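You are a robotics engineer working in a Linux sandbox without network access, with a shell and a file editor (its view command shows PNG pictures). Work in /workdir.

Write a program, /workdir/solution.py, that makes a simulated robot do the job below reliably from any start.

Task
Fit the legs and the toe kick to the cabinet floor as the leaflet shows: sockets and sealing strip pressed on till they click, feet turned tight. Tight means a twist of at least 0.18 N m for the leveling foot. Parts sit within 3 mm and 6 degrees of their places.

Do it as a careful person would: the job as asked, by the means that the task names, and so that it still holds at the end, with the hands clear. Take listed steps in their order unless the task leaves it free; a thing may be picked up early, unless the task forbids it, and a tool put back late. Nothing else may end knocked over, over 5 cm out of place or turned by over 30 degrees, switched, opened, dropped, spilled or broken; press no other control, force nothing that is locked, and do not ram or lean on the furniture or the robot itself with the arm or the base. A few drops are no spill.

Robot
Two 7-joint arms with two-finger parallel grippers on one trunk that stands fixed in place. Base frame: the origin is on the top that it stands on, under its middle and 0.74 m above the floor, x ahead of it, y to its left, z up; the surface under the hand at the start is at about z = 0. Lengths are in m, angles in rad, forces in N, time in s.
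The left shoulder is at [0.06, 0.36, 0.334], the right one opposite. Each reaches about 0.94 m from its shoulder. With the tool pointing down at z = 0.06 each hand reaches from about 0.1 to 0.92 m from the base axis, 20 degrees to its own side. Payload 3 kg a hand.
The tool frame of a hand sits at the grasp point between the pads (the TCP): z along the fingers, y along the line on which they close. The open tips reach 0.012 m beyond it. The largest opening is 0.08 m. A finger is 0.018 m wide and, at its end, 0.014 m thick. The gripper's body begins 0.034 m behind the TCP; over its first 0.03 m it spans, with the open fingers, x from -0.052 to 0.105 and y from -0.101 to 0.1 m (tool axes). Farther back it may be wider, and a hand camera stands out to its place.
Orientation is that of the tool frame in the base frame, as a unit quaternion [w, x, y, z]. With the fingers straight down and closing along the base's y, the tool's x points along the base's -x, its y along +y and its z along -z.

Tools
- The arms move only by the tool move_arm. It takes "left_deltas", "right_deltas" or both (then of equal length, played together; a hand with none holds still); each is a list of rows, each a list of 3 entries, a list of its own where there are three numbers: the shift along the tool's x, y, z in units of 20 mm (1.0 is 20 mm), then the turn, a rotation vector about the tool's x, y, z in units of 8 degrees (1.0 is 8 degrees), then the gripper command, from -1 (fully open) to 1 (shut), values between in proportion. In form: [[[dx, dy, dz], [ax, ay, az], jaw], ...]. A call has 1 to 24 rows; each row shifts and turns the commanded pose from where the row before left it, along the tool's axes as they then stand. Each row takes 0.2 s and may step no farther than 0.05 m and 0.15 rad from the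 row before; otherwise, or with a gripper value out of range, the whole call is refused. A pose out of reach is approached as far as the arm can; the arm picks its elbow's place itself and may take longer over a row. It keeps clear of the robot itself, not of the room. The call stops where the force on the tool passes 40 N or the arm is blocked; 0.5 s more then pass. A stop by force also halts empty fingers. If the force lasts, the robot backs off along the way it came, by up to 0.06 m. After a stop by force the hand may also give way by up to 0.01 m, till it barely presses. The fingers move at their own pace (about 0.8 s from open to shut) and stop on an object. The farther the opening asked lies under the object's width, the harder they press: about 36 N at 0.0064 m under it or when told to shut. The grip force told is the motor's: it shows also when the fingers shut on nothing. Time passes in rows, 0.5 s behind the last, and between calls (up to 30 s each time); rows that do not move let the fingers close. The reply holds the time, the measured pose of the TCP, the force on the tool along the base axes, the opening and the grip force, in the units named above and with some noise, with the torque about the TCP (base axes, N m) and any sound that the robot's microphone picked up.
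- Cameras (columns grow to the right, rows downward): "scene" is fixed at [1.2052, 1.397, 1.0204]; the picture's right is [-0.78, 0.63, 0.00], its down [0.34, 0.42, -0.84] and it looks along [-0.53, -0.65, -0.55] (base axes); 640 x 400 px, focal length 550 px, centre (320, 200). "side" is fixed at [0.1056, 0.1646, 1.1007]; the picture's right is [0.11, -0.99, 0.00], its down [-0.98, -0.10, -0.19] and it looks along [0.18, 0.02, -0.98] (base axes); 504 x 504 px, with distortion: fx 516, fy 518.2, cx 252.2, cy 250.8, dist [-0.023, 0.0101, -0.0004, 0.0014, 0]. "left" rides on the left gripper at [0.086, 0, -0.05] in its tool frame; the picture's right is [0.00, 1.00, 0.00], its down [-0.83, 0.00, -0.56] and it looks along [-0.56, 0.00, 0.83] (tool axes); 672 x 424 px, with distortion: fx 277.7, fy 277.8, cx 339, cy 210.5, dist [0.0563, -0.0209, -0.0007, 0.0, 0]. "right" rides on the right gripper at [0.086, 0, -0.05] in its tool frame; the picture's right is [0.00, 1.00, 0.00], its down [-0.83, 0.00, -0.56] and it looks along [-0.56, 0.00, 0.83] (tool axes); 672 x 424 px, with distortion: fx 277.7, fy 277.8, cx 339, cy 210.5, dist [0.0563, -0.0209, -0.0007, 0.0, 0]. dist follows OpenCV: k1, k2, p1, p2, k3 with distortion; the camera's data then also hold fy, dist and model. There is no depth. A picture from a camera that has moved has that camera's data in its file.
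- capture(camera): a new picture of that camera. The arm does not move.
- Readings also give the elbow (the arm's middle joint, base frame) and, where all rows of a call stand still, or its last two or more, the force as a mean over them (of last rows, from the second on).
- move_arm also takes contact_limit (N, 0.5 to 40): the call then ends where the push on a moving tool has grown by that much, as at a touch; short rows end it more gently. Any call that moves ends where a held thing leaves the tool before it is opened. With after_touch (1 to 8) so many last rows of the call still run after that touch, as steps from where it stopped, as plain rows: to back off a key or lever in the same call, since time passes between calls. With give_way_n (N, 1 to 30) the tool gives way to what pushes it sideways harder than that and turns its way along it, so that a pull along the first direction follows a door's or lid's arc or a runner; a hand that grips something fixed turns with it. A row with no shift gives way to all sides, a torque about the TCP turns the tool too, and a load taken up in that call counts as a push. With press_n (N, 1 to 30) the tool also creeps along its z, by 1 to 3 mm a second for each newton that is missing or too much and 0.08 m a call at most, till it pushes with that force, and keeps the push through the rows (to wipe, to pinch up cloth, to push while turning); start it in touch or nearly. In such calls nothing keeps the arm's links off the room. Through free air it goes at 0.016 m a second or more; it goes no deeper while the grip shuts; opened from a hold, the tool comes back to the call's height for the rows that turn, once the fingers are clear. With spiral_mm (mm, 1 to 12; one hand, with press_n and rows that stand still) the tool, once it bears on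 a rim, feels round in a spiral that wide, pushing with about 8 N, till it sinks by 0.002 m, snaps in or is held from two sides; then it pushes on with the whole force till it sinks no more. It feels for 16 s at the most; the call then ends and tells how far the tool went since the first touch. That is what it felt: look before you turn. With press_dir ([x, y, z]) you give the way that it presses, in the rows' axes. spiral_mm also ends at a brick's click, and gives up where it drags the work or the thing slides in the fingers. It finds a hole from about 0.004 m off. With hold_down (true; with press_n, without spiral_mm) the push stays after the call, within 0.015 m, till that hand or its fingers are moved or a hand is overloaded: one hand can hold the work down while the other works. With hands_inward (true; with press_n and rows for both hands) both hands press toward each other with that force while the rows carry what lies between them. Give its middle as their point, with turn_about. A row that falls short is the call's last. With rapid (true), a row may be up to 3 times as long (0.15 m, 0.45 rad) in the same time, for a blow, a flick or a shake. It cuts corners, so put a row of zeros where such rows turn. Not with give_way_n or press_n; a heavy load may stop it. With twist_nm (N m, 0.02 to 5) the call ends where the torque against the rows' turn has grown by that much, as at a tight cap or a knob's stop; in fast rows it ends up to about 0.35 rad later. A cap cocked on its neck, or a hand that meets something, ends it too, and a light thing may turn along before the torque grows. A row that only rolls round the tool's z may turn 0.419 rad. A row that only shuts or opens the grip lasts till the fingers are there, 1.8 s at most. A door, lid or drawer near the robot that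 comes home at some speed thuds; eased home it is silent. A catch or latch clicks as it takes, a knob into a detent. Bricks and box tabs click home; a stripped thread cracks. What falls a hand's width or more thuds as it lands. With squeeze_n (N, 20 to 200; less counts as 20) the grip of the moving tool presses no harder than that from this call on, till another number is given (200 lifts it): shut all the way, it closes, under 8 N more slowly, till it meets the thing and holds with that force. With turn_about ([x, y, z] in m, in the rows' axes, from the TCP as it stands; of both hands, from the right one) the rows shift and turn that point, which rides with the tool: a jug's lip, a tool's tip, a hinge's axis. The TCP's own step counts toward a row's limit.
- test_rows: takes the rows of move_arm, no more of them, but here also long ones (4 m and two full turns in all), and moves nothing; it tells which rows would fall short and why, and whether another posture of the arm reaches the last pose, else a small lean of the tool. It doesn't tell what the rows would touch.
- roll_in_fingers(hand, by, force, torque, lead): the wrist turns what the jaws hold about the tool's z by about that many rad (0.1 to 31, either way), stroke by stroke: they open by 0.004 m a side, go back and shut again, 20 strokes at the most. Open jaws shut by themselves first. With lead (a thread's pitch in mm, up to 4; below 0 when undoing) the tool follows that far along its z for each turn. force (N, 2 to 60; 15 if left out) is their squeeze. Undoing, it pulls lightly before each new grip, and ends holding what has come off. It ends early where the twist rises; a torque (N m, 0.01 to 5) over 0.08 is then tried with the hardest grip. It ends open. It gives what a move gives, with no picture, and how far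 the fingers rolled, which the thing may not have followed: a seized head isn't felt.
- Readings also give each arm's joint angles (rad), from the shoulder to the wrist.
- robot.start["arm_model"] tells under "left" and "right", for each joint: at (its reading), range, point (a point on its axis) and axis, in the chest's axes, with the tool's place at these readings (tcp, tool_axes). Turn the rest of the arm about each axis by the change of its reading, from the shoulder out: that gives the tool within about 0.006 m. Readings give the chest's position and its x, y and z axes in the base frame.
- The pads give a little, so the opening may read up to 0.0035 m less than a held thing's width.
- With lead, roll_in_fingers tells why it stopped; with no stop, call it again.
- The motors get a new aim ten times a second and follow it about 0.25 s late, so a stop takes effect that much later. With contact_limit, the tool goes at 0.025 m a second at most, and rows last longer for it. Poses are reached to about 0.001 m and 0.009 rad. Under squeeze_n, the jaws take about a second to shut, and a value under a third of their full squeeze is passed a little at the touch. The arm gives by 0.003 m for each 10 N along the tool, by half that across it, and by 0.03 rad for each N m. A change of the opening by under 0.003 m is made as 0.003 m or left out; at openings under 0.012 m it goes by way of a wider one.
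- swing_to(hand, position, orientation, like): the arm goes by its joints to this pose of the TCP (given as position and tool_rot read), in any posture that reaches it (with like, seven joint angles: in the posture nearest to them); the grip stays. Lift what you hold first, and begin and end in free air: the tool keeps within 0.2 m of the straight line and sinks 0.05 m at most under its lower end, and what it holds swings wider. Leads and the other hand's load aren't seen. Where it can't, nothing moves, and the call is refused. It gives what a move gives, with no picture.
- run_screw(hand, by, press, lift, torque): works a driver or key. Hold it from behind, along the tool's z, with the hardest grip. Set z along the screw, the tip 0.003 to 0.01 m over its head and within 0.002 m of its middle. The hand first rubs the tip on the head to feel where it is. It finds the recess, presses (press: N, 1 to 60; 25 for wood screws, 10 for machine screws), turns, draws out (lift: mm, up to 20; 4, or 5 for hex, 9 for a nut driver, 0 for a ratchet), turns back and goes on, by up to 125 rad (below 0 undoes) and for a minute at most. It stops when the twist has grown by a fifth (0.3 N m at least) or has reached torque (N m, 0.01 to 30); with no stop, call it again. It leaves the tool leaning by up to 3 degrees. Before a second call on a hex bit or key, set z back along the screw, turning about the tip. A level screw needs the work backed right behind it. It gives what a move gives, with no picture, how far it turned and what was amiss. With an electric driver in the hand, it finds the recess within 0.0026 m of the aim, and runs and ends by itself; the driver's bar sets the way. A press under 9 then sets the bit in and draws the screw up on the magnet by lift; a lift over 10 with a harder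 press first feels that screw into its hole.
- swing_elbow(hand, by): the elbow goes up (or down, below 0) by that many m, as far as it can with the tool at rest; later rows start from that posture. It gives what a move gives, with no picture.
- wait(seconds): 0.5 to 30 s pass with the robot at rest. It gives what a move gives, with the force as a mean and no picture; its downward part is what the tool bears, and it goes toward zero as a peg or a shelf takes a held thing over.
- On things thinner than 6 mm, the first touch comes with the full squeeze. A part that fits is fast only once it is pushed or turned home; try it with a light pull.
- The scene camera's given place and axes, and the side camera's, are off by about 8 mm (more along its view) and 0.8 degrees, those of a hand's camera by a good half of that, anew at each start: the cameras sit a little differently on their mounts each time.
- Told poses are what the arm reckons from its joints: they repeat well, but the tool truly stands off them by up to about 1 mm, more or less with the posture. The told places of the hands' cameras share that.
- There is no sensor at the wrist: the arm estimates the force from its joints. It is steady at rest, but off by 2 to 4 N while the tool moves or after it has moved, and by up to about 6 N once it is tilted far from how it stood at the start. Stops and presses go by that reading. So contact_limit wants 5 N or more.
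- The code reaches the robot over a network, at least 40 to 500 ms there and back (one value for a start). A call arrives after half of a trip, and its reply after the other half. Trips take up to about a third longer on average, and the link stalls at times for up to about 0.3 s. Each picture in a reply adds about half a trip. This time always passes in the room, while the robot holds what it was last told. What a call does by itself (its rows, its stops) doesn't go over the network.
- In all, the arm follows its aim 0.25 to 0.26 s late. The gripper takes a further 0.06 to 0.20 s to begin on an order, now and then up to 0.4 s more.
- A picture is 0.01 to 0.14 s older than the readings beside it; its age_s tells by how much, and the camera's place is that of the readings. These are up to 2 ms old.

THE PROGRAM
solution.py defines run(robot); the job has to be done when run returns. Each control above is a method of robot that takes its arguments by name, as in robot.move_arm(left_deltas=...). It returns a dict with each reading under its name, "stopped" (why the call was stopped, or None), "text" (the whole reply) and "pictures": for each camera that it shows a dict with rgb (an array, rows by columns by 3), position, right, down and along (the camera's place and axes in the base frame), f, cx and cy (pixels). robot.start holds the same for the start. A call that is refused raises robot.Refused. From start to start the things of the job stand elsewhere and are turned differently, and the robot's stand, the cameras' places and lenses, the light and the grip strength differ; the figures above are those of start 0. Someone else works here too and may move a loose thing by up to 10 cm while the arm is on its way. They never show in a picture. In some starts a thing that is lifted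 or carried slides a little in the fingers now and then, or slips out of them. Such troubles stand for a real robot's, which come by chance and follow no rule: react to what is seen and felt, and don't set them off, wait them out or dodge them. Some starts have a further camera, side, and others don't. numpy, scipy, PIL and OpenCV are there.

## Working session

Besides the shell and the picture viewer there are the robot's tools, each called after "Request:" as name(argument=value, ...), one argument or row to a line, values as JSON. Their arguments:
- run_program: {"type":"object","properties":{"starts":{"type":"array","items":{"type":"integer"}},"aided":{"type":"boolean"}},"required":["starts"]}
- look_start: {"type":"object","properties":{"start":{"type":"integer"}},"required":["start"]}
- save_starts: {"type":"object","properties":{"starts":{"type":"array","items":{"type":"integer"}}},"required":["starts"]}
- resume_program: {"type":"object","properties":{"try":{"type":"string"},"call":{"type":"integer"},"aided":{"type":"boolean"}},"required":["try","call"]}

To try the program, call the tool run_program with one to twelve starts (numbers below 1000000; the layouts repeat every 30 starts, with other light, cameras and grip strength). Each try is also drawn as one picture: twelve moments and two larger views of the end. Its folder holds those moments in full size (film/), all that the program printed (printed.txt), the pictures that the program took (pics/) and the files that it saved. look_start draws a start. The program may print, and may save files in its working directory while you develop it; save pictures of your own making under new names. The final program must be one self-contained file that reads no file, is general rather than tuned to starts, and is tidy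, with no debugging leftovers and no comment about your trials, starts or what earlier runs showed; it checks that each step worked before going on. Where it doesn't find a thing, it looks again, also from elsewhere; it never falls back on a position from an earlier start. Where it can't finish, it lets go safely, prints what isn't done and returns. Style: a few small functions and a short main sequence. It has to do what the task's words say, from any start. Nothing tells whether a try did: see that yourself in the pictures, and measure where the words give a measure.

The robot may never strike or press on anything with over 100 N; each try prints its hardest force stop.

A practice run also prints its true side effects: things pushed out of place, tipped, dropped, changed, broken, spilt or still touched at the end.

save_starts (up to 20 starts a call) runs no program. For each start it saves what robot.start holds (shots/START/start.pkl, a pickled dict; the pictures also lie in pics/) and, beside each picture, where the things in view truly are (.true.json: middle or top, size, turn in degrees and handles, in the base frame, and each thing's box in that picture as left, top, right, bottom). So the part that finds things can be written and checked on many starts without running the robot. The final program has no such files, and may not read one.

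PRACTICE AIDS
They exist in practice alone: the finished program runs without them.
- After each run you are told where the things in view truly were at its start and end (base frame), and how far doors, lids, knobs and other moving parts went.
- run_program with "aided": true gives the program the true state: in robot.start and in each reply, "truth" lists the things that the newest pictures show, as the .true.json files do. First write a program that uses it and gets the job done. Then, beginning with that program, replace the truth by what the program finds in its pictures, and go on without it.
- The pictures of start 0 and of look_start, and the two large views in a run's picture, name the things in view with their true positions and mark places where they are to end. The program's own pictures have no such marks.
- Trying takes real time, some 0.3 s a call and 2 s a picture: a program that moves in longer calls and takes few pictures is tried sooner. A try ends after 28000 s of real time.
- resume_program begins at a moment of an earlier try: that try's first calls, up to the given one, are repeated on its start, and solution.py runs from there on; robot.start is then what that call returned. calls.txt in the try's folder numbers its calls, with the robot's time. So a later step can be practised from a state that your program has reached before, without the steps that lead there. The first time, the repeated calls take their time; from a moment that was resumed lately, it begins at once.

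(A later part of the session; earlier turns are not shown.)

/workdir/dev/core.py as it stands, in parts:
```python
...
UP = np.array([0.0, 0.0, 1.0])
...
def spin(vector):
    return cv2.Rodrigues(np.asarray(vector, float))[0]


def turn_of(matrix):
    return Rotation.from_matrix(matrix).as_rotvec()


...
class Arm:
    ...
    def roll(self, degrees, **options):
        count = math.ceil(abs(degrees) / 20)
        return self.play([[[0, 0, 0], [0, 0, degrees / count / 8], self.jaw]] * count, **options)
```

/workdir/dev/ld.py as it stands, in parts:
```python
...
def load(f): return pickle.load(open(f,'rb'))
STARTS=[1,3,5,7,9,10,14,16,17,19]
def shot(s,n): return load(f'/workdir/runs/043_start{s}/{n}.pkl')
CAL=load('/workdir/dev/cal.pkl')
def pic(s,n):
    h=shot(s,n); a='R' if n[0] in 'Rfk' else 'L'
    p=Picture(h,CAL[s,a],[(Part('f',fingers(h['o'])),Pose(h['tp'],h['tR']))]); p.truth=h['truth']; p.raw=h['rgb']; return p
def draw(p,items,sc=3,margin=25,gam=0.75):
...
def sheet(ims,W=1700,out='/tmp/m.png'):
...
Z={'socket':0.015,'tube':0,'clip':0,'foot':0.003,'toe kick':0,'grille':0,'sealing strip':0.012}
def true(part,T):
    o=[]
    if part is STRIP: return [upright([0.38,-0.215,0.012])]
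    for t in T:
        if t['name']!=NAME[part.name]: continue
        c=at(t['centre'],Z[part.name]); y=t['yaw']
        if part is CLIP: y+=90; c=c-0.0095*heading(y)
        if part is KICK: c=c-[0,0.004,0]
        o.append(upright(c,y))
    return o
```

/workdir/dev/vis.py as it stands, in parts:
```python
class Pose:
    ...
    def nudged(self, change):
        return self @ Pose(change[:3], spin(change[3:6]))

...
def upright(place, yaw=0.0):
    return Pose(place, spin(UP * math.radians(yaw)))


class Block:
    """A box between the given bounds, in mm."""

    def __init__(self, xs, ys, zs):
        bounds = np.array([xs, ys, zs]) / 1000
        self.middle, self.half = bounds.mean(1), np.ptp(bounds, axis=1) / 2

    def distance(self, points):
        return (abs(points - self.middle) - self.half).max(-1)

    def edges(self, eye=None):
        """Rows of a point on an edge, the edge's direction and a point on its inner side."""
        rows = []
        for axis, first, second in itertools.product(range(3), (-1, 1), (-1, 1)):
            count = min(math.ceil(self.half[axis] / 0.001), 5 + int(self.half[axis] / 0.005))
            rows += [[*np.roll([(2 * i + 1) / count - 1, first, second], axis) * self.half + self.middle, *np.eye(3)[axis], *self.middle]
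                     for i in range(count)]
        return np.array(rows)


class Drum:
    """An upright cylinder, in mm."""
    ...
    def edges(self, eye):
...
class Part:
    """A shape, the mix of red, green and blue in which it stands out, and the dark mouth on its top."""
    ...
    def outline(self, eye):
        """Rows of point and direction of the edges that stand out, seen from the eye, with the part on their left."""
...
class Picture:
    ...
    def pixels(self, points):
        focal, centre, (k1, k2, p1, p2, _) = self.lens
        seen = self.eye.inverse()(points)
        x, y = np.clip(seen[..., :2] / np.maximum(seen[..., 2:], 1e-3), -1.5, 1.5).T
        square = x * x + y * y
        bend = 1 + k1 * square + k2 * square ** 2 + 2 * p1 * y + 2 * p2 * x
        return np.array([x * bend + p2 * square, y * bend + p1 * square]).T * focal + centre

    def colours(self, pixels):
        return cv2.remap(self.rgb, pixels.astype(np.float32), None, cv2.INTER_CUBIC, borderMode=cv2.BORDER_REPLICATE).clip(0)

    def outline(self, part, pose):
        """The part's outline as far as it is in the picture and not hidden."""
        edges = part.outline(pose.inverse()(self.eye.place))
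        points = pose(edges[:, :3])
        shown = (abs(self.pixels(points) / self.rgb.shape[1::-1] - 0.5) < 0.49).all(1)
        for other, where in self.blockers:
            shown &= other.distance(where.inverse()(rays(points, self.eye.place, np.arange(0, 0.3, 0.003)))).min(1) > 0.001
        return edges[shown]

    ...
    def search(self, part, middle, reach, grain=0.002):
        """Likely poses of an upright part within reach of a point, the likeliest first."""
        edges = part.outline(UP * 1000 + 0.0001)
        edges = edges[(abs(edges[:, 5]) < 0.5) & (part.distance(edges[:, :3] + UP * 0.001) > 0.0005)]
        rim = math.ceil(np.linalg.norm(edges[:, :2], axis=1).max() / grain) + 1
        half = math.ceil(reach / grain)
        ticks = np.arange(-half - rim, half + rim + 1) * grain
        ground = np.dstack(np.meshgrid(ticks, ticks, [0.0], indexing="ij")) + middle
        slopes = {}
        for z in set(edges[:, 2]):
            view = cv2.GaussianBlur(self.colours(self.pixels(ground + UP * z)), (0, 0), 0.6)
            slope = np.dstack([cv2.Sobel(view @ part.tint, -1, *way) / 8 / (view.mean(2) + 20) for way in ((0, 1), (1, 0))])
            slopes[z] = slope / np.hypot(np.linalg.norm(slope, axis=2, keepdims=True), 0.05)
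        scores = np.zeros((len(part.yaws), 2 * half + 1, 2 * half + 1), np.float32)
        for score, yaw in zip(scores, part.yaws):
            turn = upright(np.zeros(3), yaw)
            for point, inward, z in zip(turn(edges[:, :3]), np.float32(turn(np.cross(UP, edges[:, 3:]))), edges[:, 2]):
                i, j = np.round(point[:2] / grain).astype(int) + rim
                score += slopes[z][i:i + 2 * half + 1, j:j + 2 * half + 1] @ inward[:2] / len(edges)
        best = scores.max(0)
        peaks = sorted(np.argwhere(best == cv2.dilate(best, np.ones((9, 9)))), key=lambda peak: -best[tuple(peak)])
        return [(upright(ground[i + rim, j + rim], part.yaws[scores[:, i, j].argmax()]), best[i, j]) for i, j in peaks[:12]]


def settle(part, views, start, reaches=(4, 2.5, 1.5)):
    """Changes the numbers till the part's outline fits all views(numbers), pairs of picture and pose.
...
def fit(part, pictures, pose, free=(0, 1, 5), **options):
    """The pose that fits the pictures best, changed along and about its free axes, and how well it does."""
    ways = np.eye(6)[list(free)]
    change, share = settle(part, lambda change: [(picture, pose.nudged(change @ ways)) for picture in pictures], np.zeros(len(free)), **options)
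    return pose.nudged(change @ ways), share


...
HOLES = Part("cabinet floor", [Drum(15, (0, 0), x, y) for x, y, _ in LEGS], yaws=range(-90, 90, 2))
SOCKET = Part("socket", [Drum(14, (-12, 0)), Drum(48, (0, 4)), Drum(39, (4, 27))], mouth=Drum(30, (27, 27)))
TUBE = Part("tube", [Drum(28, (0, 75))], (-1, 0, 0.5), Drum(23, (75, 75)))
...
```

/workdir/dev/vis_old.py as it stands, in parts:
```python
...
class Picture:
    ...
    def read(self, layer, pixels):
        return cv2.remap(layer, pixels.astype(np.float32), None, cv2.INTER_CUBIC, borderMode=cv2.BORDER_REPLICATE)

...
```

View /tmp/m.png

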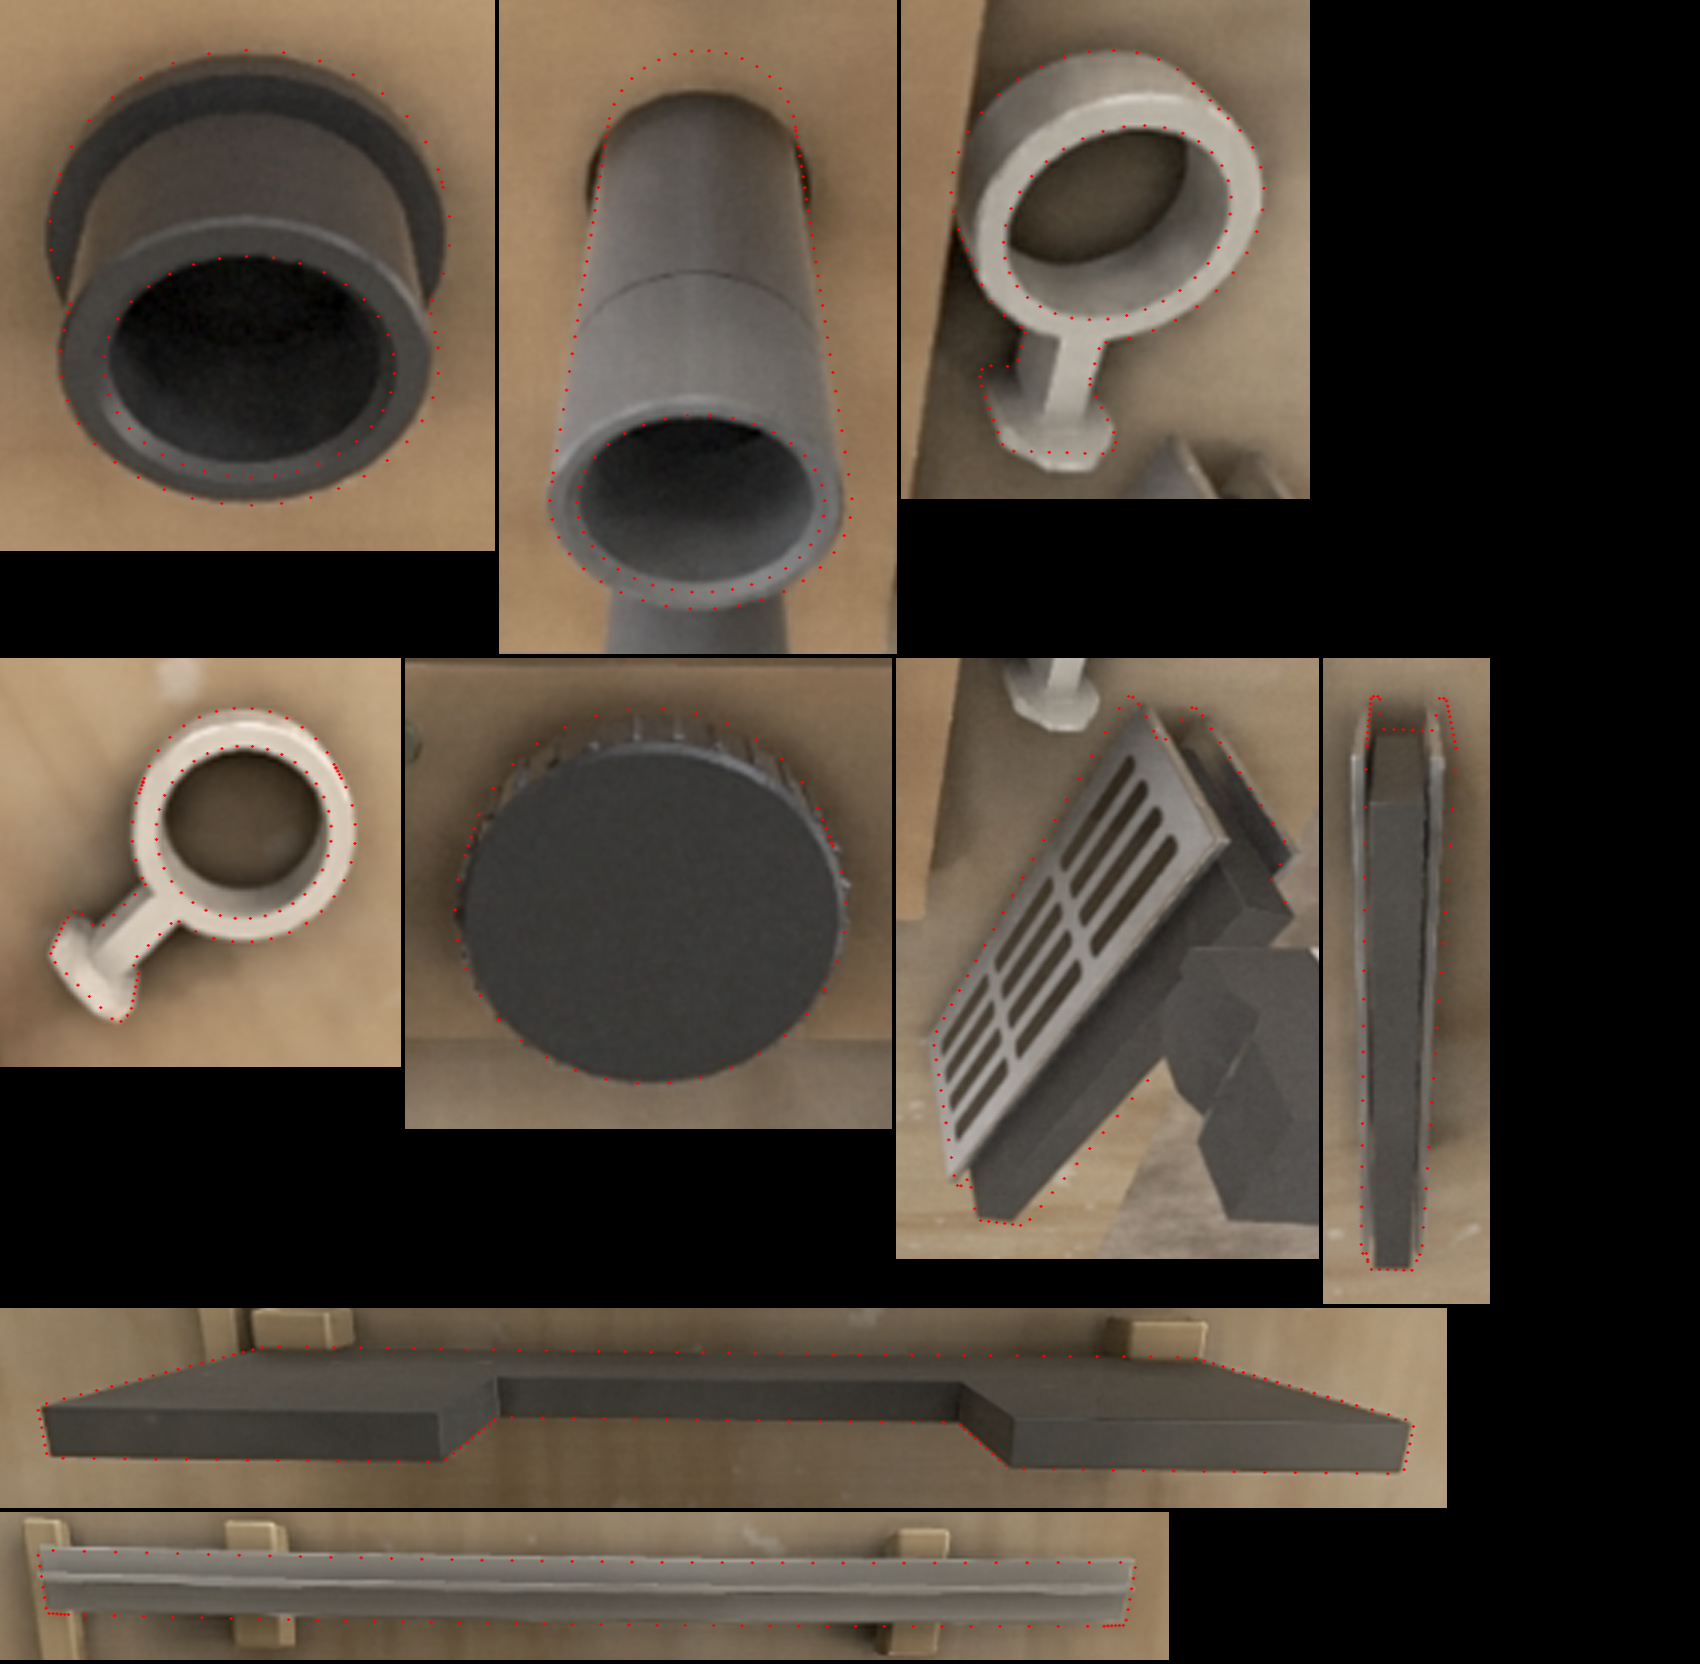

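```bash
cd /workdir/dev; cat >> vis.py <<'E'


def calibrate(pictures, floor):
    """The camera's error on its mount and the floor's pose, from several views of the holes."""
    def views(numbers):
        for picture in pictures:
            picture.eye = picture.told.nudged(numbers[:6])
        return [(picture, floor.nudged([*numbers[6:8], 0, 0, 0, numbers[8]])) for picture in pictures]
    numbers, share = settle(HOLES, views, np.zeros(9), reaches=(9, 7, 5, 3, 2, 1.5))
    return numbers[:6], views(numbers)[0][1], share
E
cat > v1.py <<'E'
from ld import *
cal={}
for s in STARTS:
  for a in 'LR':
    t=time.time(); CAL[s,a]=np.zeros(6)
    P=[pic(s,f'{a}c{i}') for i in range(6)]+[pic(s,a+'A')]
    first=P[-1] if a=='L' else P[0]
    f=first.search(HOLES,np.array([0.35,0.2,0.018]),0.15,0.003)
    t1=time.time()-t
    m,floor,share=calibrate(P,f[0][0]); cal[s,a]=m
    print(s,a,'%.2f %.2f'%(f[0][1],f[1][1]),m*1000,floor.place*1000,'%.2f %.2f t %.1f %.1f'%(floor.yaw,share,t1,time.time()-t))
pickle.dump(cal,open('cal.pkl','wb'))
E
python3 v1.py
cat > v5.py <<'E'
from ld import *
from scipy.optimize import minimize
def survey(make,x0,names,near,z,free,label):
    data=[]
    for s in STARTS:
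        try: P=[pic(s,n) for n in names]
        except FileNotFoundError: continue
        T=true(make(x0),sum([p.truth for p in P],[])); 
        if T: data.append((P,min(T,key=lambda q:np.linalg.norm(q.place[:2]-near))))
    def ev(x,show=False):
        part=make(x); R=[];E=[]
        for P,T in data:
            q,sh=fit(part,P,T,free); R.append(sh); E.append([*T.axes.T@(q.place-T.place)*1000,(q.yaw-T.yaw+180)%360-180])
        if show: print(label,np.round(x,2),'share %.2f min %.2f'%(np.mean(R),min(R)),'err',np.mean(E,0),np.std(E,0))
        return np.mean(R)
    x=np.array(x0,float); best=ev(x,True)
    for d in (1,0.4):
        for i in range(len(x)):
            for sg in (1,-1):
                while True:
                    y=x.copy(); y[i]+=sg*d; v=ev(y)
                    if v>best+0.002: x,best=y,v
                    else: break
    ev(x,True)
if __name__=='__main__':
    survey(lambda x:Part('socket',[Drum(x[0],(0,x[1])),Drum(x[2],(4,x[3]))]),[47,4,38,27],['sock_0','sock_1'],(0.39,0.46),0,(0,1),'sock')
    survey(lambda x:Part('tube',[Drum(x[0],(x[2],x[1]))],(-1,0,0.5)),[27,75,15],['tube_0','tube_1'],(0.39,0.54),0,(0,1),'tube')
    survey(lambda x:Part('foot',[Drum(x[0],(x[1],x[2]))]),[53,25,37],['foot_0','foot_1'],(0.409,-0.06),0,(0,1),'foot')
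    survey(lambda x:Part('sealing strip',[Block((-x[0],x[0]),(-x[1],x[1]),(0,x[2]))],(-1,0,0.8)),[155,8.5,11],['RB'],(0.409,-0.06),0,(0,1,5),'strip')
E
python3 v5.py
```

```text
1 L 0.95 0.62 [-2.7  -2.87 -6.57  1.78 -1.73  4.95] [342.1  196.74  18.  ] -0.01 1.00 t 0.3 0.8
1 R 0.96 0.62 [-2.27  2.07  3.24  1.59  6.38 -9.28] [342.87 194.88  18.  ] 0.01 1.00 t 0.3 0.8
3 L 0.82 0.58 [  2.49  -2.97 -12.34  -2.28   0.37  -3.41] [341.6  196.82  18.  ] -0.14 1.00 t 0.3 0.8
3 R 0.98 0.61 [1.81 3.06 1.26 4.29 2.32 3.96] [343.23 195.36  18.  ] 0.05 0.99 t 0.3 0.8
5 L 0.94 0.55 [  1.75  -2.98   7.26 -15.95  -4.76   2.96] [342.55 196.97  18.  ] 0.05 1.00 t 0.3 0.8
5 R 0.97 0.60 [-4.09  4.18  3.64 -2.43 -1.79  5.75] [341.71 195.94  18.  ] 0.05 1.00 t 0.3 0.8
7 L 0.97 0.62 [-0.01 -1.86 -2.97 -2.29  5.06  1.19] [342.25 194.03  18.  ] 0.03 1.00 t 0.3 0.8
7 R 0.98 0.60 [ 7.4  -4.23 -0.66 -2.66  2.53  0.5 ] [343.5  194.12  18.  ] -0.01 1.00 t 0.3 0.8
9 L 0.97 0.64 [-2.05 -1.51  3.75  0.33 -6.84  6.42] [341.01 195.11  18.  ] 0.02 1.00 t 0.3 0.7
9 R 0.94 0.75 [-0.8   3.29  6.18 -3.07 -5.92  3.92] [342.19 194.07  18.  ] -0.00 1.00 t 0.3 0.7
10 L 0.90 0.61 [  1.04   1.87  13.46   0.25 -10.65  -2.73] [344.26 194.33  18.  ] -0.09 1.00 t 0.3 0.7
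10 R 0.96 0.54 [ 3.71 -1.92  4.1  -0.49  6.99 -0.67] [343.56 195.97  18.  ] 0.00 1.00 t 0.2 0.7
14 L 0.97 0.59 [-5.07 -5.2  -2.86 -1.99  3.45 -1.3 ] [340.69 193.3   18.  ] -0.02 1.00 t 0.3 0.8
14 R 0.95 0.61 [  1.06   1.32   2.74   3.16   3.09 -11.36] [343.35 193.79  18.  ] 0.04 1.00 t 0.3 0.8
16 L 0.92 0.59 [-1.05  1.65 -8.44  1.2   3.21 -0.91] [344.68 195.13  18.  ] 0.24 0.99 t 0.3 0.7
16 R 0.93 0.64 [-0.46 -5.33 -4.81 -2.46  0.54 -2.23] [342.73 195.21  18.  ] -0.01 1.00 t 0.3 0.8
17 L 0.84 0.59 [-3.74 -4.18  8.42  0.47 10.15 -2.44] [342.71 194.11  18.  ] -0.09 1.00 t 0.3 0.6
17 R 0.97 0.64 [-2.88 -1.19 -0.4   2.48  2.45 -4.7 ] [342.99 194.18  18.  ] -0.00 1.00 t 0.3 0.7
19 L 0.91 0.57 [-3.67 -0.24 -7.91 14.71 -4.82  1.45] [342.69 193.43  18.  ] -0.07 1.00 t 0.3 0.8
19 R 0.95 0.61 [ 1.14  0.24  5.   -4.44 -6.98  7.54] [343.59 195.37  18.  ] -0.08 1.00 t 0.3 0.8
sock [47.  4. 38. 27.] share 0.87 min 0.83 err [-0.46 -0.41  0.    0.  ] [1.08 1.33 0.   0.  ]
sock [47.6  5.4 38.  26.6] share 0.97 min 0.94 err [-0.5  -0.03  0.    0.  ] [1.09 1.33 0.   0.  ]
tube [27. 75. 15.] share 0.45 min 0.33 err [-1.68 -0.12  0.    0.  ] [0.98 0.93 0.   0.  ]
tube [27.  76.6 12. ] share 0.56 min 0.21 err [-1.6   0.05  0.    0.  ] [0.91 1.01 0.   0.  ]
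foot [53. 25. 37.] share 0.75 min 0.70 err [ 0.64 -0.25  0.    0.  ] [0.5  0.64 0.   0.  ]
foot [53. 27. 37.] share 0.76 min 0.71 err [ 0.66 -0.14  0.    0.  ] [0.5 0.6 0.  0. ]
numpy/_core/fromnumeric.py:3860: RuntimeWarning: Mean of empty slice.
  return _methods._mean(a, axis=axis, dtype=dtype,
numpy/_core/_methods.py:144: RuntimeWarning: invalid value encountered in scalar divide
  ret = ret.dtype.type(ret / rcount)
Traceback (most recent call last):
  File "/workdir/dev/v5.py", line 29, in <module>
    survey(lambda x:Part('sealing strip',[Block((-x[0],x[0]),(-x[1],x[1]),(0,x[2]))],(-1,0,0.8)),[155,8.5,11],['RB'],(0.409,-0.06),0,(0,1,5),'strip')
    ~~~~~~^^^^^^^^^^^^^^^^^^^^^^^^^^^^^^^^^^^^^^^^^^^^^^^^^^^^^^^^^^^^^^^^^^^^^^^^^^^^^^^^^^^^^^^^^^^^^^^^^^^^^^^^^^^^^^^^^^^^^^^^^^^^^^^^^^^^^^^^^^^
  File "/workdir/dev/v5.py", line 16, in survey
    x=np.array(x0,float); best=ev(x,True)
                               ~~^^^^^^^^
  File "/workdir/dev/v5.py", line 14, in ev
    if show: print(label,np.round(x,2),'share %.2f min %.2f'%(np.mean(R),min(R)),'err',np.mean(E,0),np.std(E,0))
                                                                         ~~~^^^
ValueError: min() iterable argument is empty
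```

```bash
cd /workdir/dev; python3 - <<'E'
s=open('v5.py').read()
s=s[:s.index("if __name__")]
s=s.replace("if T: data.append((P,min(T,key=lambda q:np.linalg.norm(q.place[:2]-near))))","if T: T=min(T,key=lambda q:np.linalg.norm(q.place[:2]-near)); data.append((P,Pose(T.place+FL[s,'R' if names[0][0] in 'Rfk' else 'L'],T.axes)))")
s=s.replace("def survey","FL=load('fl.pkl')\ndef survey")
open('v5.py','w').write(s)
s=open('v1.py').read().replace("cal={}","cal={};fl={}").replace("cal[s,a]=m","cal[s,a]=m; fl[s,a]=floor.place-[0.3428,0.195,0.018]").replace("    print","    0 and print")+"pickle.dump(fl,open('fl.pkl','wb'))\n"
open('v1.py','w').write(s)
E
python3 v1.py; cat > v6.py <<'E'
from v5 import *
survey(lambda x:Part('socket',[Drum(x[0],(0,x[1])),Drum(x[2],(4,x[3]))],mouth=Drum(x[4],(x[5],x[5]))),[47.6,5,38,26.6,28,25],['sock_0','sock_1'],(0.39,0.46),0,(0,1),'sock')
for tint in ((-1,0,0.5),(-1.5,0,1),(-2,0,1.5),(-1,0,0)):
  survey(lambda x:Part('tube',[Drum(x[0],(x[2],x[1]))],tint,Drum(x[3],(x[4],x[4]))),[27,75,12,21,74],['tube_0','tube_1'],(0.39,0.54),0,(0,1),'tube')
survey(lambda x:Part('foot',[Drum(x[0],(x[1],x[2]))],(-1.5,0,1)),[53,25,37],['foot_0','foot_1'],(0.409,-0.06),0,(0,1),'foot')
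E
cat > v7.py <<'E'
from v5 import *
import ld,v5
for tint in ((-1,0,0.5),(-2,0,2)):
  survey(lambda x:Part('sealing strip',[Block((-x[0],x[0]),(-x[1],x[1]),(0,x[2]))],tint),[155,8.5,11],['RB','RA'],(0.409,-0.06),0,(0,1,5),'strip')
for tint in ((-2,0,2),(-1.5,0,2)):
  survey(lambda x:Part('grille',[Block((-x[0],x[0]),(-x[1],x[1]),(6,51)),Block((-70,70),(-x[2],-x[1]),(0,x[3])),Block((-70,70),(x[1],x[2]),(0,x[3]))],tint),[64.5,5.5,8.5,41],['grille_0','LB'],(0.409,-0.06),0,(0,1,5),'grille')
E
sed -i 's/if part is STRIP/if part.name=="sealing strip"/; s/if part is CLIP/if part.name=="clip"/' ld.py; (python3 v6.py > /tmp/a & python3 v7.py > /tmp/b; wait); cat /tmp/a /tmp/b
```

```text
sock [47.6  5.  38.  26.6 28.  25. ] share 0.92 min 0.84 err [-0.17  0.07  0.    0.  ] [0.38 0.61 0.   0.  ]
sock [48.   5.4 38.  26.6 28.6 25. ] share 0.95 min 0.91 err [-0.22  0.13  0.    0.  ] [0.38 0.6  0.   0.  ]
tube [27. 75. 12. 21. 74.] share 0.53 min 0.50 err [-0.98 -0.13  0.    0.  ] [0.52 0.56 0.   0.  ]
tube [27.  76.  11.4 22.  75. ] share 0.73 min 0.69 err [-1.21 -0.14  0.    0.  ] [0.52 0.57 0.   0.  ]
tube [27. 75. 12. 21. 74.] share 0.55 min 0.52 err [-0.99 -0.18  0.    0.  ] [0.53 0.53 0.   0.  ]
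tube [27.6 75.4 11.  22.  74.4] share 0.75 min 0.74 err [-0.68 -0.14  0.    0.  ] [0.53 0.59 0.   0.  ]
tube [27. 75. 12. 21. 74.] share 0.56 min 0.50 err [-0.99 -0.23  0.    0.  ] [0.53 0.5  0.   0.  ]
tube [27.6 75.4 11.  22.  74.4] share 0.76 min 0.75 err [-0.68 -0.14  0.    0.  ] [0.53 0.58 0.   0.  ]
tube [27. 75. 12. 21. 74.] share 0.46 min 0.39 err [-0.88 -0.04  0.    0.  ] [0.49 0.52 0.   0.  ]
tube [27.  75.6  9.6 22.4 74. ] share 0.67 min 0.62 err [-0.36 -0.11  0.    0.  ] [0.53 0.58 0.   0.  ]
foot [53. 25. 37.] share 0.75 min 0.71 err [ 0.37 -0.2   0.    0.  ] [0.26 0.14 0.   0.  ]
foot [53.  23.6 37. ] share 0.77 min 0.70 err [ 0.4  -0.14  0.    0.  ] [0.26 0.21 0.   0.  ]
strip [155.    8.5  11. ] share 0.60 min 0.46 err [0.54 0.57 0.   0.01] [0.33 0.23 0.   0.08]
strip [154.    8.1  12. ] share 0.65 min 0.52 err [ 0.17  0.72  0.   -0.01] [0.27 0.18 0.   0.04]
strip [155.    8.5  11. ] share 0.97 min 0.93 err [ 0.02 -0.14  0.    0.  ] [0.24 0.18 0.   0.04]
strip [155.    8.9  11. ] share 0.97 min 0.95 err [ 0.03 -0.15  0.   -0.  ] [0.24 0.2  0.   0.04]
grille [64.5  5.5  8.5 41. ] share 0.63 min 0.50 err [-0.52 -0.44  0.    0.1 ] [0.47 0.73 0.   0.37]
grille [64.5  4.5  8.9 41. ] share 0.66 min 0.52 err [-0.45 -0.12  0.    0.03] [0.49 0.79 0.   0.36]
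grille [64.5  5.5  8.5 41. ] share 0.71 min 0.62 err [ 0.25 -0.22  0.   -0.05] [0.44 0.71 0.   0.46]
grille [65.1  6.5  8.9 40.6] share 0.77 min 0.66 err [ 0.48 -0.15  0.    0.02] [0.37 0.7  0.   0.38]
```

```bash
cd /workdir/dev; python3 - <<'E'
s=open('vis.py').read()
s=s.replace('''    """A box between the given bounds, in mm."""

    def __init__(self, xs, ys, zs):
        bounds = np.array([xs, ys, zs]) / 1000
        self.middle, self.half = bounds.mean(1), np.ptp(bounds, axis=1) / 2

    def distance(self, points):
        return (abs(points - self.middle) - self.half).max(-1)
''','''    """A box between the given bounds, in mm, which may lean toward x."""

    def __init__(self, xs, ys, zs, lean=0):
        bounds = np.array([xs, ys, zs]) / 1000
        self.axes = spin([0, math.radians(lean), 0])
        self.middle, self.half = self.axes @ bounds.mean(1), np.ptp(bounds, axis=1) / 2

    def distance(self, points):
        return (abs((points - self.middle) @ self.axes) - self.half).max(-1)
''')
s=s.replace('''            rows += [[*np.roll([(2 * i + 1) / count - 1, first, second], axis) * self.half + self.middle, *np.eye(3)[axis], *self.middle]
                     for i in range(count)]
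        return np.array(rows)''','''            rows += [(np.roll([(2 * i + 1) / count - 1, first, second], axis) * self.half, axis) for i in range(count)]
        return np.array([[*self.middle + self.axes @ out, *self.axes[:, axis], *self.middle] for out, axis in rows])''')
s=s.replace("abs(edges[:, 5]) < 0.5","abs(edges[:, 5]) < 0.99")
a=s.index('SOCKET = '); b=s.index('\n\ndef calibrate')
s=s[:a]+'''SOCKET = Part("socket", [Drum(48, (0, 5)), Drum(38, (5, 26.6))], mouth=Drum(28.6, (25, 25)))
TUBE = Part("tube", [Drum(27.6, (0, 75))], (-1.5, 0, 1), Drum(22, (74.4, 74.4)))
CLIP = Part("clip", [Drum(37, (0, 16)), Block((18, 34), (-2.5, 2.5), (0, 16)), Block((34, 37), (-8, 8), (0, 20))],
            (0, 0, 1), Drum(29, (16, 16)), range(0, 360, 10))
FOOT = Part("foot", [Drum(53, (25, 37))], (-1.5, 0, 1))
KICK = Part("toe kick", [Block((-152.5, 152.5), (-6, 6), (0, 47)), Block((-152.5, -65), (-6, 6), (47, 92)), Block((65, 152.5), (-6, 6), (47, 92))],
            yaws=np.arange(-90, 90, 1.5))
GRILLE = Part("grille", [Block((-65, 65), (-6, 6), (6, 51)), Block((-70, 70), (-8.7, -6.5), (0, 41)), Block((-70, 70), (6.5, 8.7), (0, 41))],
              (-1.5, 0, 2), yaws=range(-90, 90, 3))
STRIP = Part("sealing strip", [Block((-155, 155), (-8.7, 8.7), (0, 11))], (-2, 0, 2), yaws=np.arange(-90, 90, 1.5))
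LEAFLET = Part("leaflet", [Block((0, 3), (-210, 210), (3, 300), lean=30)], (0, 0, 1), yaws=np.arange(-30, 30, 1.5))
'''+s[b:]
open('vis.py','w').write(s)
E
cat > v8.py <<'E'
from ld import *
ims=[]
for s in STARTS:
    t=time.time(); P=[pic(s,n) for n in ('LA','LB','Lc2','Lc3','Lc4','Lc5','RA','Rc2','Rc3','Rc4')]
    f=P[0].search(LEAFLET,np.array([0.55,0.2,0]),0.25,0.005); t1=time.time()-t
    q,sh=fit(LEAFLET,P[:1],f[0][0],reaches=(6,4,2))
    Q=[p for p in P if len(p.outline(LEAFLET,q))>10]
    q2,sh2=fit(LEAFLET,Q,q,(0,1,2,4,5),reaches=(8,6,4,2))
    print(s,'%.2f %.2f t%.1f'%(f[0][1],f[1][1],t1),q.place*1000,'%.1f %.2f'%(q.yaw,sh),q2.place*1000,np.degrees(turn_of(q2.axes)),'%.2f'%sh2)
    if s in (14,7): ims+= [draw(p,[(LEAFLET,q2)],1,500) for p in (P[0],P[1],P[4])]
sheet(ims,2030)
E
python3 v8.py
```

```text
1 0.24 0.24 t0.3 [302.59 151.6    0.  ] -2.3 0.16 [303.33 151.66  -3.35] [-0.01 -0.49 -2.1 ] 0.10
3 0.14 0.14 t0.3 [711.59 346.05   0.  ] -23.2 0.21 [720.07 343.24  -6.23] [ -0.49  -2.41 -24.22] 0.19
5 0.15 0.15 t0.2 [349.05 150.35   0.  ] 26.9 0.10 [349.26 149.68   1.16] [-0.16  0.69 27.72] 0.11
7 0.45 0.45 t0.3 [300.92   2.26   0.  ] -2.7 0.08 [303.47   4.15   0.22] [-0.03 -1.13 -3.31] 0.10
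9 0.44 0.43 t0.3 [298.69   9.3    0.  ] -2.9 0.12 [298.93  10.16   0.24] [-0.01 -0.43 -3.29] 0.13
10 0.16 0.15 t0.2 [568.17 206.53   0.  ] -5.2 0.88 [566.2  207.87   3.15] [-0.01 -0.24 -5.01] 0.95
14 0.14 0.14 t0.3 [762.72 385.2    0.  ] -23.9 0.34 [761.37 384.7    2.88] [  1.41   6.68 -23.44] 0.23
16 0.17 0.16 t0.3 [299.39 219.8    0.  ] -5.3 0.27 [298.34 219.4   -1.57] [ 0.01  0.31 -5.23] 0.16
17 0.19 0.15 t0.2 [298.24 221.55   0.  ] -5.7 0.18 [296.51 220.6   -0.11] [ 0.03  0.63 -5.79] 0.13
19 0.25 0.23 t0.3 [300.56 198.43   0.  ] 3.1 0.31 [300.98 198.67  -0.83] [ 0.   -0.11  3.09] 0.17
```

```bash
cd /workdir/dev; python3 - <<'E'
s=open('vis.py').read()
s=s.replace("+ UP * 0.001) > 0.0005","+ UP * 0.001) > 0.0002")
s=s.replace('''    def colours(self''','''    def holds(self, pixels):
        return (abs(pixels / self.rgb.shape[1::-1] - 0.5) < 0.49).all(-1)

    def colours(self''')
s=s.replace("shown = (abs(self.pixels(points) / self.rgb.shape[1::-1] - 0.5) < 0.49).all(1)","shown = self.holds(self.pixels(points))")
s=s.replace('''            view = cv2.GaussianBlur(self.colours(self.pixels(ground + UP * z)), (0, 0), 0.6)''','''            pixels = self.pixels(ground + UP * z)
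            view = cv2.GaussianBlur(self.colours(pixels), (0, 0), 0.6)''')
s=s.replace("slopes[z] = slope / np","slopes[z] = self.holds(pixels)[..., None] * slope / np")
open('vis.py','w').write(s)
E
python3 v8.py
```

```text
1 0.37 0.29 t0.5 [512.17 285.97   0.  ] 0.8 0.79 [510.51 285.29   3.31] [-0.    0.09  0.86] 0.97
3 0.31 0.22 t0.5 [528.58 259.69   0.  ] 6.2 0.93 [528.54 258.95   1.93] [ 0.02 -0.28  6.36] 0.95
5 0.30 0.21 t0.5 [558.45 300.02   0.  ] -4.6 0.89 [556.67 300.37   2.58] [ 0.01  0.3  -4.47] 0.91
7 0.26 0.21 t0.5 [553.48  92.72   0.  ] 6.9 0.87 [552.06  93.45   2.82] [ 0.01 -0.12  6.97] 0.97
9 0.35 0.28 t0.5 [509.53 194.95   0.  ] 1.6 0.84 [508.65 194.3    2.45] [ 0.01 -0.5   1.69] 0.95
10 0.27 0.22 t0.4 [568.17 206.53   0.  ] -5.2 0.88 [566.2  207.87   3.15] [-0.01 -0.24 -5.01] 0.95
14 0.36 0.29 t0.5 [517.23 296.48   0.  ] -5.8 0.81 [515.81 298.97   2.63] [ 0.01  0.18 -5.77] 0.73
16 0.30 0.23 t0.5 [554.05 253.44   0.  ] -8.3 0.91 [552.47 254.78   2.35] [ 0.01  0.12 -8.19] 0.88
17 0.29 0.21 t0.5 [575.22 251.81   0.  ] 0.1 0.73 [573.52 251.26   2.73] [ 0.   -0.13  0.16] 0.89
19 0.27 0.22 t0.5 [563.57 256.17   0.  ] 4.6 0.86 [562.21 255.8    2.76] [ 0.   -0.01  4.68] 0.89
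```

```bash
cd /workdir/dev; sed -i 's/(3, 300), lean=30)\]/(6, 303), lean=30)]/' vis.py; cat > v9.py <<'E'
from ld import *
def test(part,names,mid,reach,grain=0.002):
    good=[];bad=[];miss=[];t=time.time();n=0;rank=[]
    for s in STARTS:
        allT=sum([shot(s,k)['truth'] for k in ('LA','LB','LC','RA','RB')],[])
        T=[]
        for q in true(part,allT):
            if all(np.linalg.norm(q.place-u.place)>0.01 for u in T): T.append(q)
        got=np.zeros(len(T))
        for nm in names:
            p=pic(s,nm); n+=1
            for r,(q,sc) in enumerate(p.search(part,np.array([*mid,Z[part.name]]),reach,grain)):
                q,sh=fit(part,[p],q,(0,1,5) if len(part.yaws)>1 else (0,1))
                d=[np.linalg.norm(q.place-u.place)+abs(((q.yaw-u.yaw)+90)%180-90)*0.0005 for u in T]
                if min(d)<0.009: got[np.argmin(d)]=max(got[np.argmin(d)],sh); rank.append((r,sc))
                else: bad.append((round(sh,2),round(float(sc),2),s,nm,np.round(q.place[:2],2).tolist()))
        good+=list(got)
    print(part.name,'true',np.sort(good)[:8],'med %.2f'%np.median(good),'rank',max(r for r,_ in rank),'sc %.2f'%min(r for _,r in rank),'t %.1f'%((time.time()-t)/n)); print('   false',*sorted(bad)[::-1][:4])
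if __name__=='__main__':
  if sys.argv[1]=='a':
    test(SOCKET,['LA','LC'],(0.4,0.5),0.3); test(TUBE,['LA','LC'],(0.4,0.5),0.3); test(CLIP,['LA','LB','LC'],(0.4,0.5),0.3); test(FOOT,['RA'],(0.4,-0.1),0.3)
  else:
    test(GRILLE,['LB'],(0.4,0.5),0.3); test(KICK,['RA'],(0.4,-0.1),0.2,0.003); test(STRIP,['RA'],(0.4,-0.1),0.2,0.003);  test(KICK,['RB'],(0.4,-0.1),0.2,0.003); test(STRIP,['RB'],(0.4,-0.1),0.2,0.003)
E
export OMP_NUM_THREADS=1 OPENBLAS_NUM_THREADS=1; (python3 v9.py a > /tmp/a & python3 v9.py b > /tmp/b; wait); cat /tmp/a /tmp/b | sed 's/np.float64//g'
```

```text
socket true [0.95 0.96 0.97 0.97 0.98 0.98 0.98 0.98] med 1.00 rank 3 sc 0.87 t 0.3
   false ((0.7), 0.52, 5, 'LC', [0.53, 0.65]) ((0.46), 0.66, 5, 'LA', [0.26, 0.55]) ((0.45), 0.67, 16, 'LA', [0.4, 0.55]) ((0.44), 0.75, 16, 'LC', [0.27, 0.54])
tube true [0.55 0.56 0.56 0.57 0.58 0.58 0.59 0.6 ] med 0.67 rank 9 sc 0.81 t 0.4
   false ((0.51), 0.95, 14, 'LA', [0.38, 0.45]) ((0.49), 0.95, 16, 'LA', [0.27, 0.45]) ((0.49), 0.92, 17, 'LA', [0.38, 0.45]) ((0.49), 0.92, 17, 'LA', [0.26, 0.45])
clip true [0.88 0.9  0.92 0.92 0.93 0.93 0.93 0.93] med 0.94 rank 5 sc 0.29 t 0.8
   false ((0.78), 0.76, 16, 'LA', [0.49, 0.6]) ((0.65), 0.44, 16, 'LA', [0.26, 0.46]) ((0.64), 0.69, 14, 'LC', [0.5, 0.53]) ((0.64), 0.67, 17, 'LC', [0.43, 0.53])
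foot true [0.71 0.75 0.76 0.76 0.78 0.78 0.79 0.79] med 0.89 rank 3 sc 0.90 t 0.2
   false ((0.57), 0.68, 16, 'RA', [0.67, -0.28]) ((0.57), 0.58, 5, 'RA', [0.65, -0.27]) ((0.5), 0.57, 17, 'RA', [0.67, -0.28]) ((0.49), 0.58, 3, 'RA', [0.65, 0.12])
grille true [0.61 0.62 0.62 0.64 0.65 0.7  0.7  0.74] med 0.67 rank 3 sc 0.28 t 1.3
   false ((0.56), 0.31, 14, 'LB', [0.57, 0.56]) ((0.48), 0.19, 9, 'LB', [0.57, 0.53]) ((0.47), 0.18, 9, 'LB', [0.55, 0.53]) ((0.46), 0.3, 16, 'LB', [0.56, 0.53])
toe kick true [0.   0.   0.   0.28 0.38 0.38 0.39 0.42] med 0.38 rank 1 sc 0.54 t 1.0
   false ((0.45), 0.56, 10, 'RA', [0.4, -0.14]) ((0.38), 0.53, 1, 'RA', [0.36, -0.14]) ((0.34), 0.58, 10, 'RA', [0.38, -0.14]) ((0.33), 0.6, 9, 'RA', [0.38, -0.14])
sealing strip true [0.93 0.93 0.94 0.95 0.96 0.97 0.97 0.97] med 0.96 rank 0 sc 0.89 t 0.6
   false ((0.64), 0.68, 17, 'RA', [0.44, -0.22]) ((0.63), 0.67, 1, 'RA', [0.44, -0.22]) ((0.62), 0.68, 7, 'RA', [0.44, -0.22]) ((0.62), 0.68, 5, 'RA', [0.44, -0.21])
toe kick true [0.77 0.84 0.84 0.87 0.92 0.93 0.93 0.93] med 0.92 rank 0 sc 0.77 t 1.1
   false ((0.46), 0.5, 16, 'RB', [0.35, -0.21]) ((0.45), 0.45, 16, 'RB', [0.32, -0.21]) ((0.42), 0.54, 16, 'RB', [0.41, -0.21]) ((0.42), 0.49, 16, 'RB', [0.47, -0.21])
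sealing strip true [0.94 0.95 0.97 0.97 0.99 1.   1.   1.  ] med 0.99 rank 0 sc 0.94 t 0.6
   false ((0.78), 0.74, 7, 'RB', [0.34, -0.22]) ((0.73), 0.69, 7, 'RB', [0.44, -0.22]) ((0.69), 0.71, 5, 'RB', [0.44, -0.21]) ((0.68), 0.7, 9, 'RB', [0.44, -0.22])
```

```bash
cd /workdir/dev; cat > v10.py <<'E'
from ld import *
K=Part("toe kick", KICK.solids+[Block((x-13,x+13),(6,14),(20,60)) for x in (-100,100)],(-1.5,0,1))
ims=[]
for n in ('Lc4','RA','kick_1','RC'):
    p=pic(14,n); q=upright([0.38,-0.15,0]); q,sh=fit(KICK,[p],q); print(sh,q.place); ims.append(draw(p,[(K,q)],3 if n in('Lc4','RA') else 2,10,0.6))
sheet(ims)
E
python3 v10.py; ls ../runs/034*/ ../runs/037*/ ../runs/041*/ ../runs/033*/ | tr '\n' ' '
```

```text
0.4623707379438971 [ 0.38 -0.15  0.  ]
0.8704099679085355 [ 0.38 -0.15  0.  ]
0.8921648997026059 [ 0.38 -0.15  0.  ]
0.6703758702197419 [ 0.38 -0.15  0.  ]
../runs/033_start0/: calls.txt film film.png legs0.pkl legs1.pkl legs2.pkl legs3.pkl pics printed.txt solution.py  ../runs/034_start0/: calls.txt film film.png k_grip.pkl k_high.pkl k_high2.pkl k_lift.pkl k_over.pkl k_pre.pkl k_scene.pkl pics printed.txt solution.py  ../runs/037_start0/: calls.txt film film.png g_grip.pkl g_high.pkl g_kick.pkl g_over.pkl g_pre.pkl gz110.pkl gz130.pkl gz146.pkl gz150.pkl gz153.pkl pics printed.txt solution.py  ../runs/041_start0/: calls.txt film film.png pics printed.txt s_grip.pkl s_high.pkl s_hook.pkl s_in.pkl s_over.pkl s_pull.pkl solution.py 
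```

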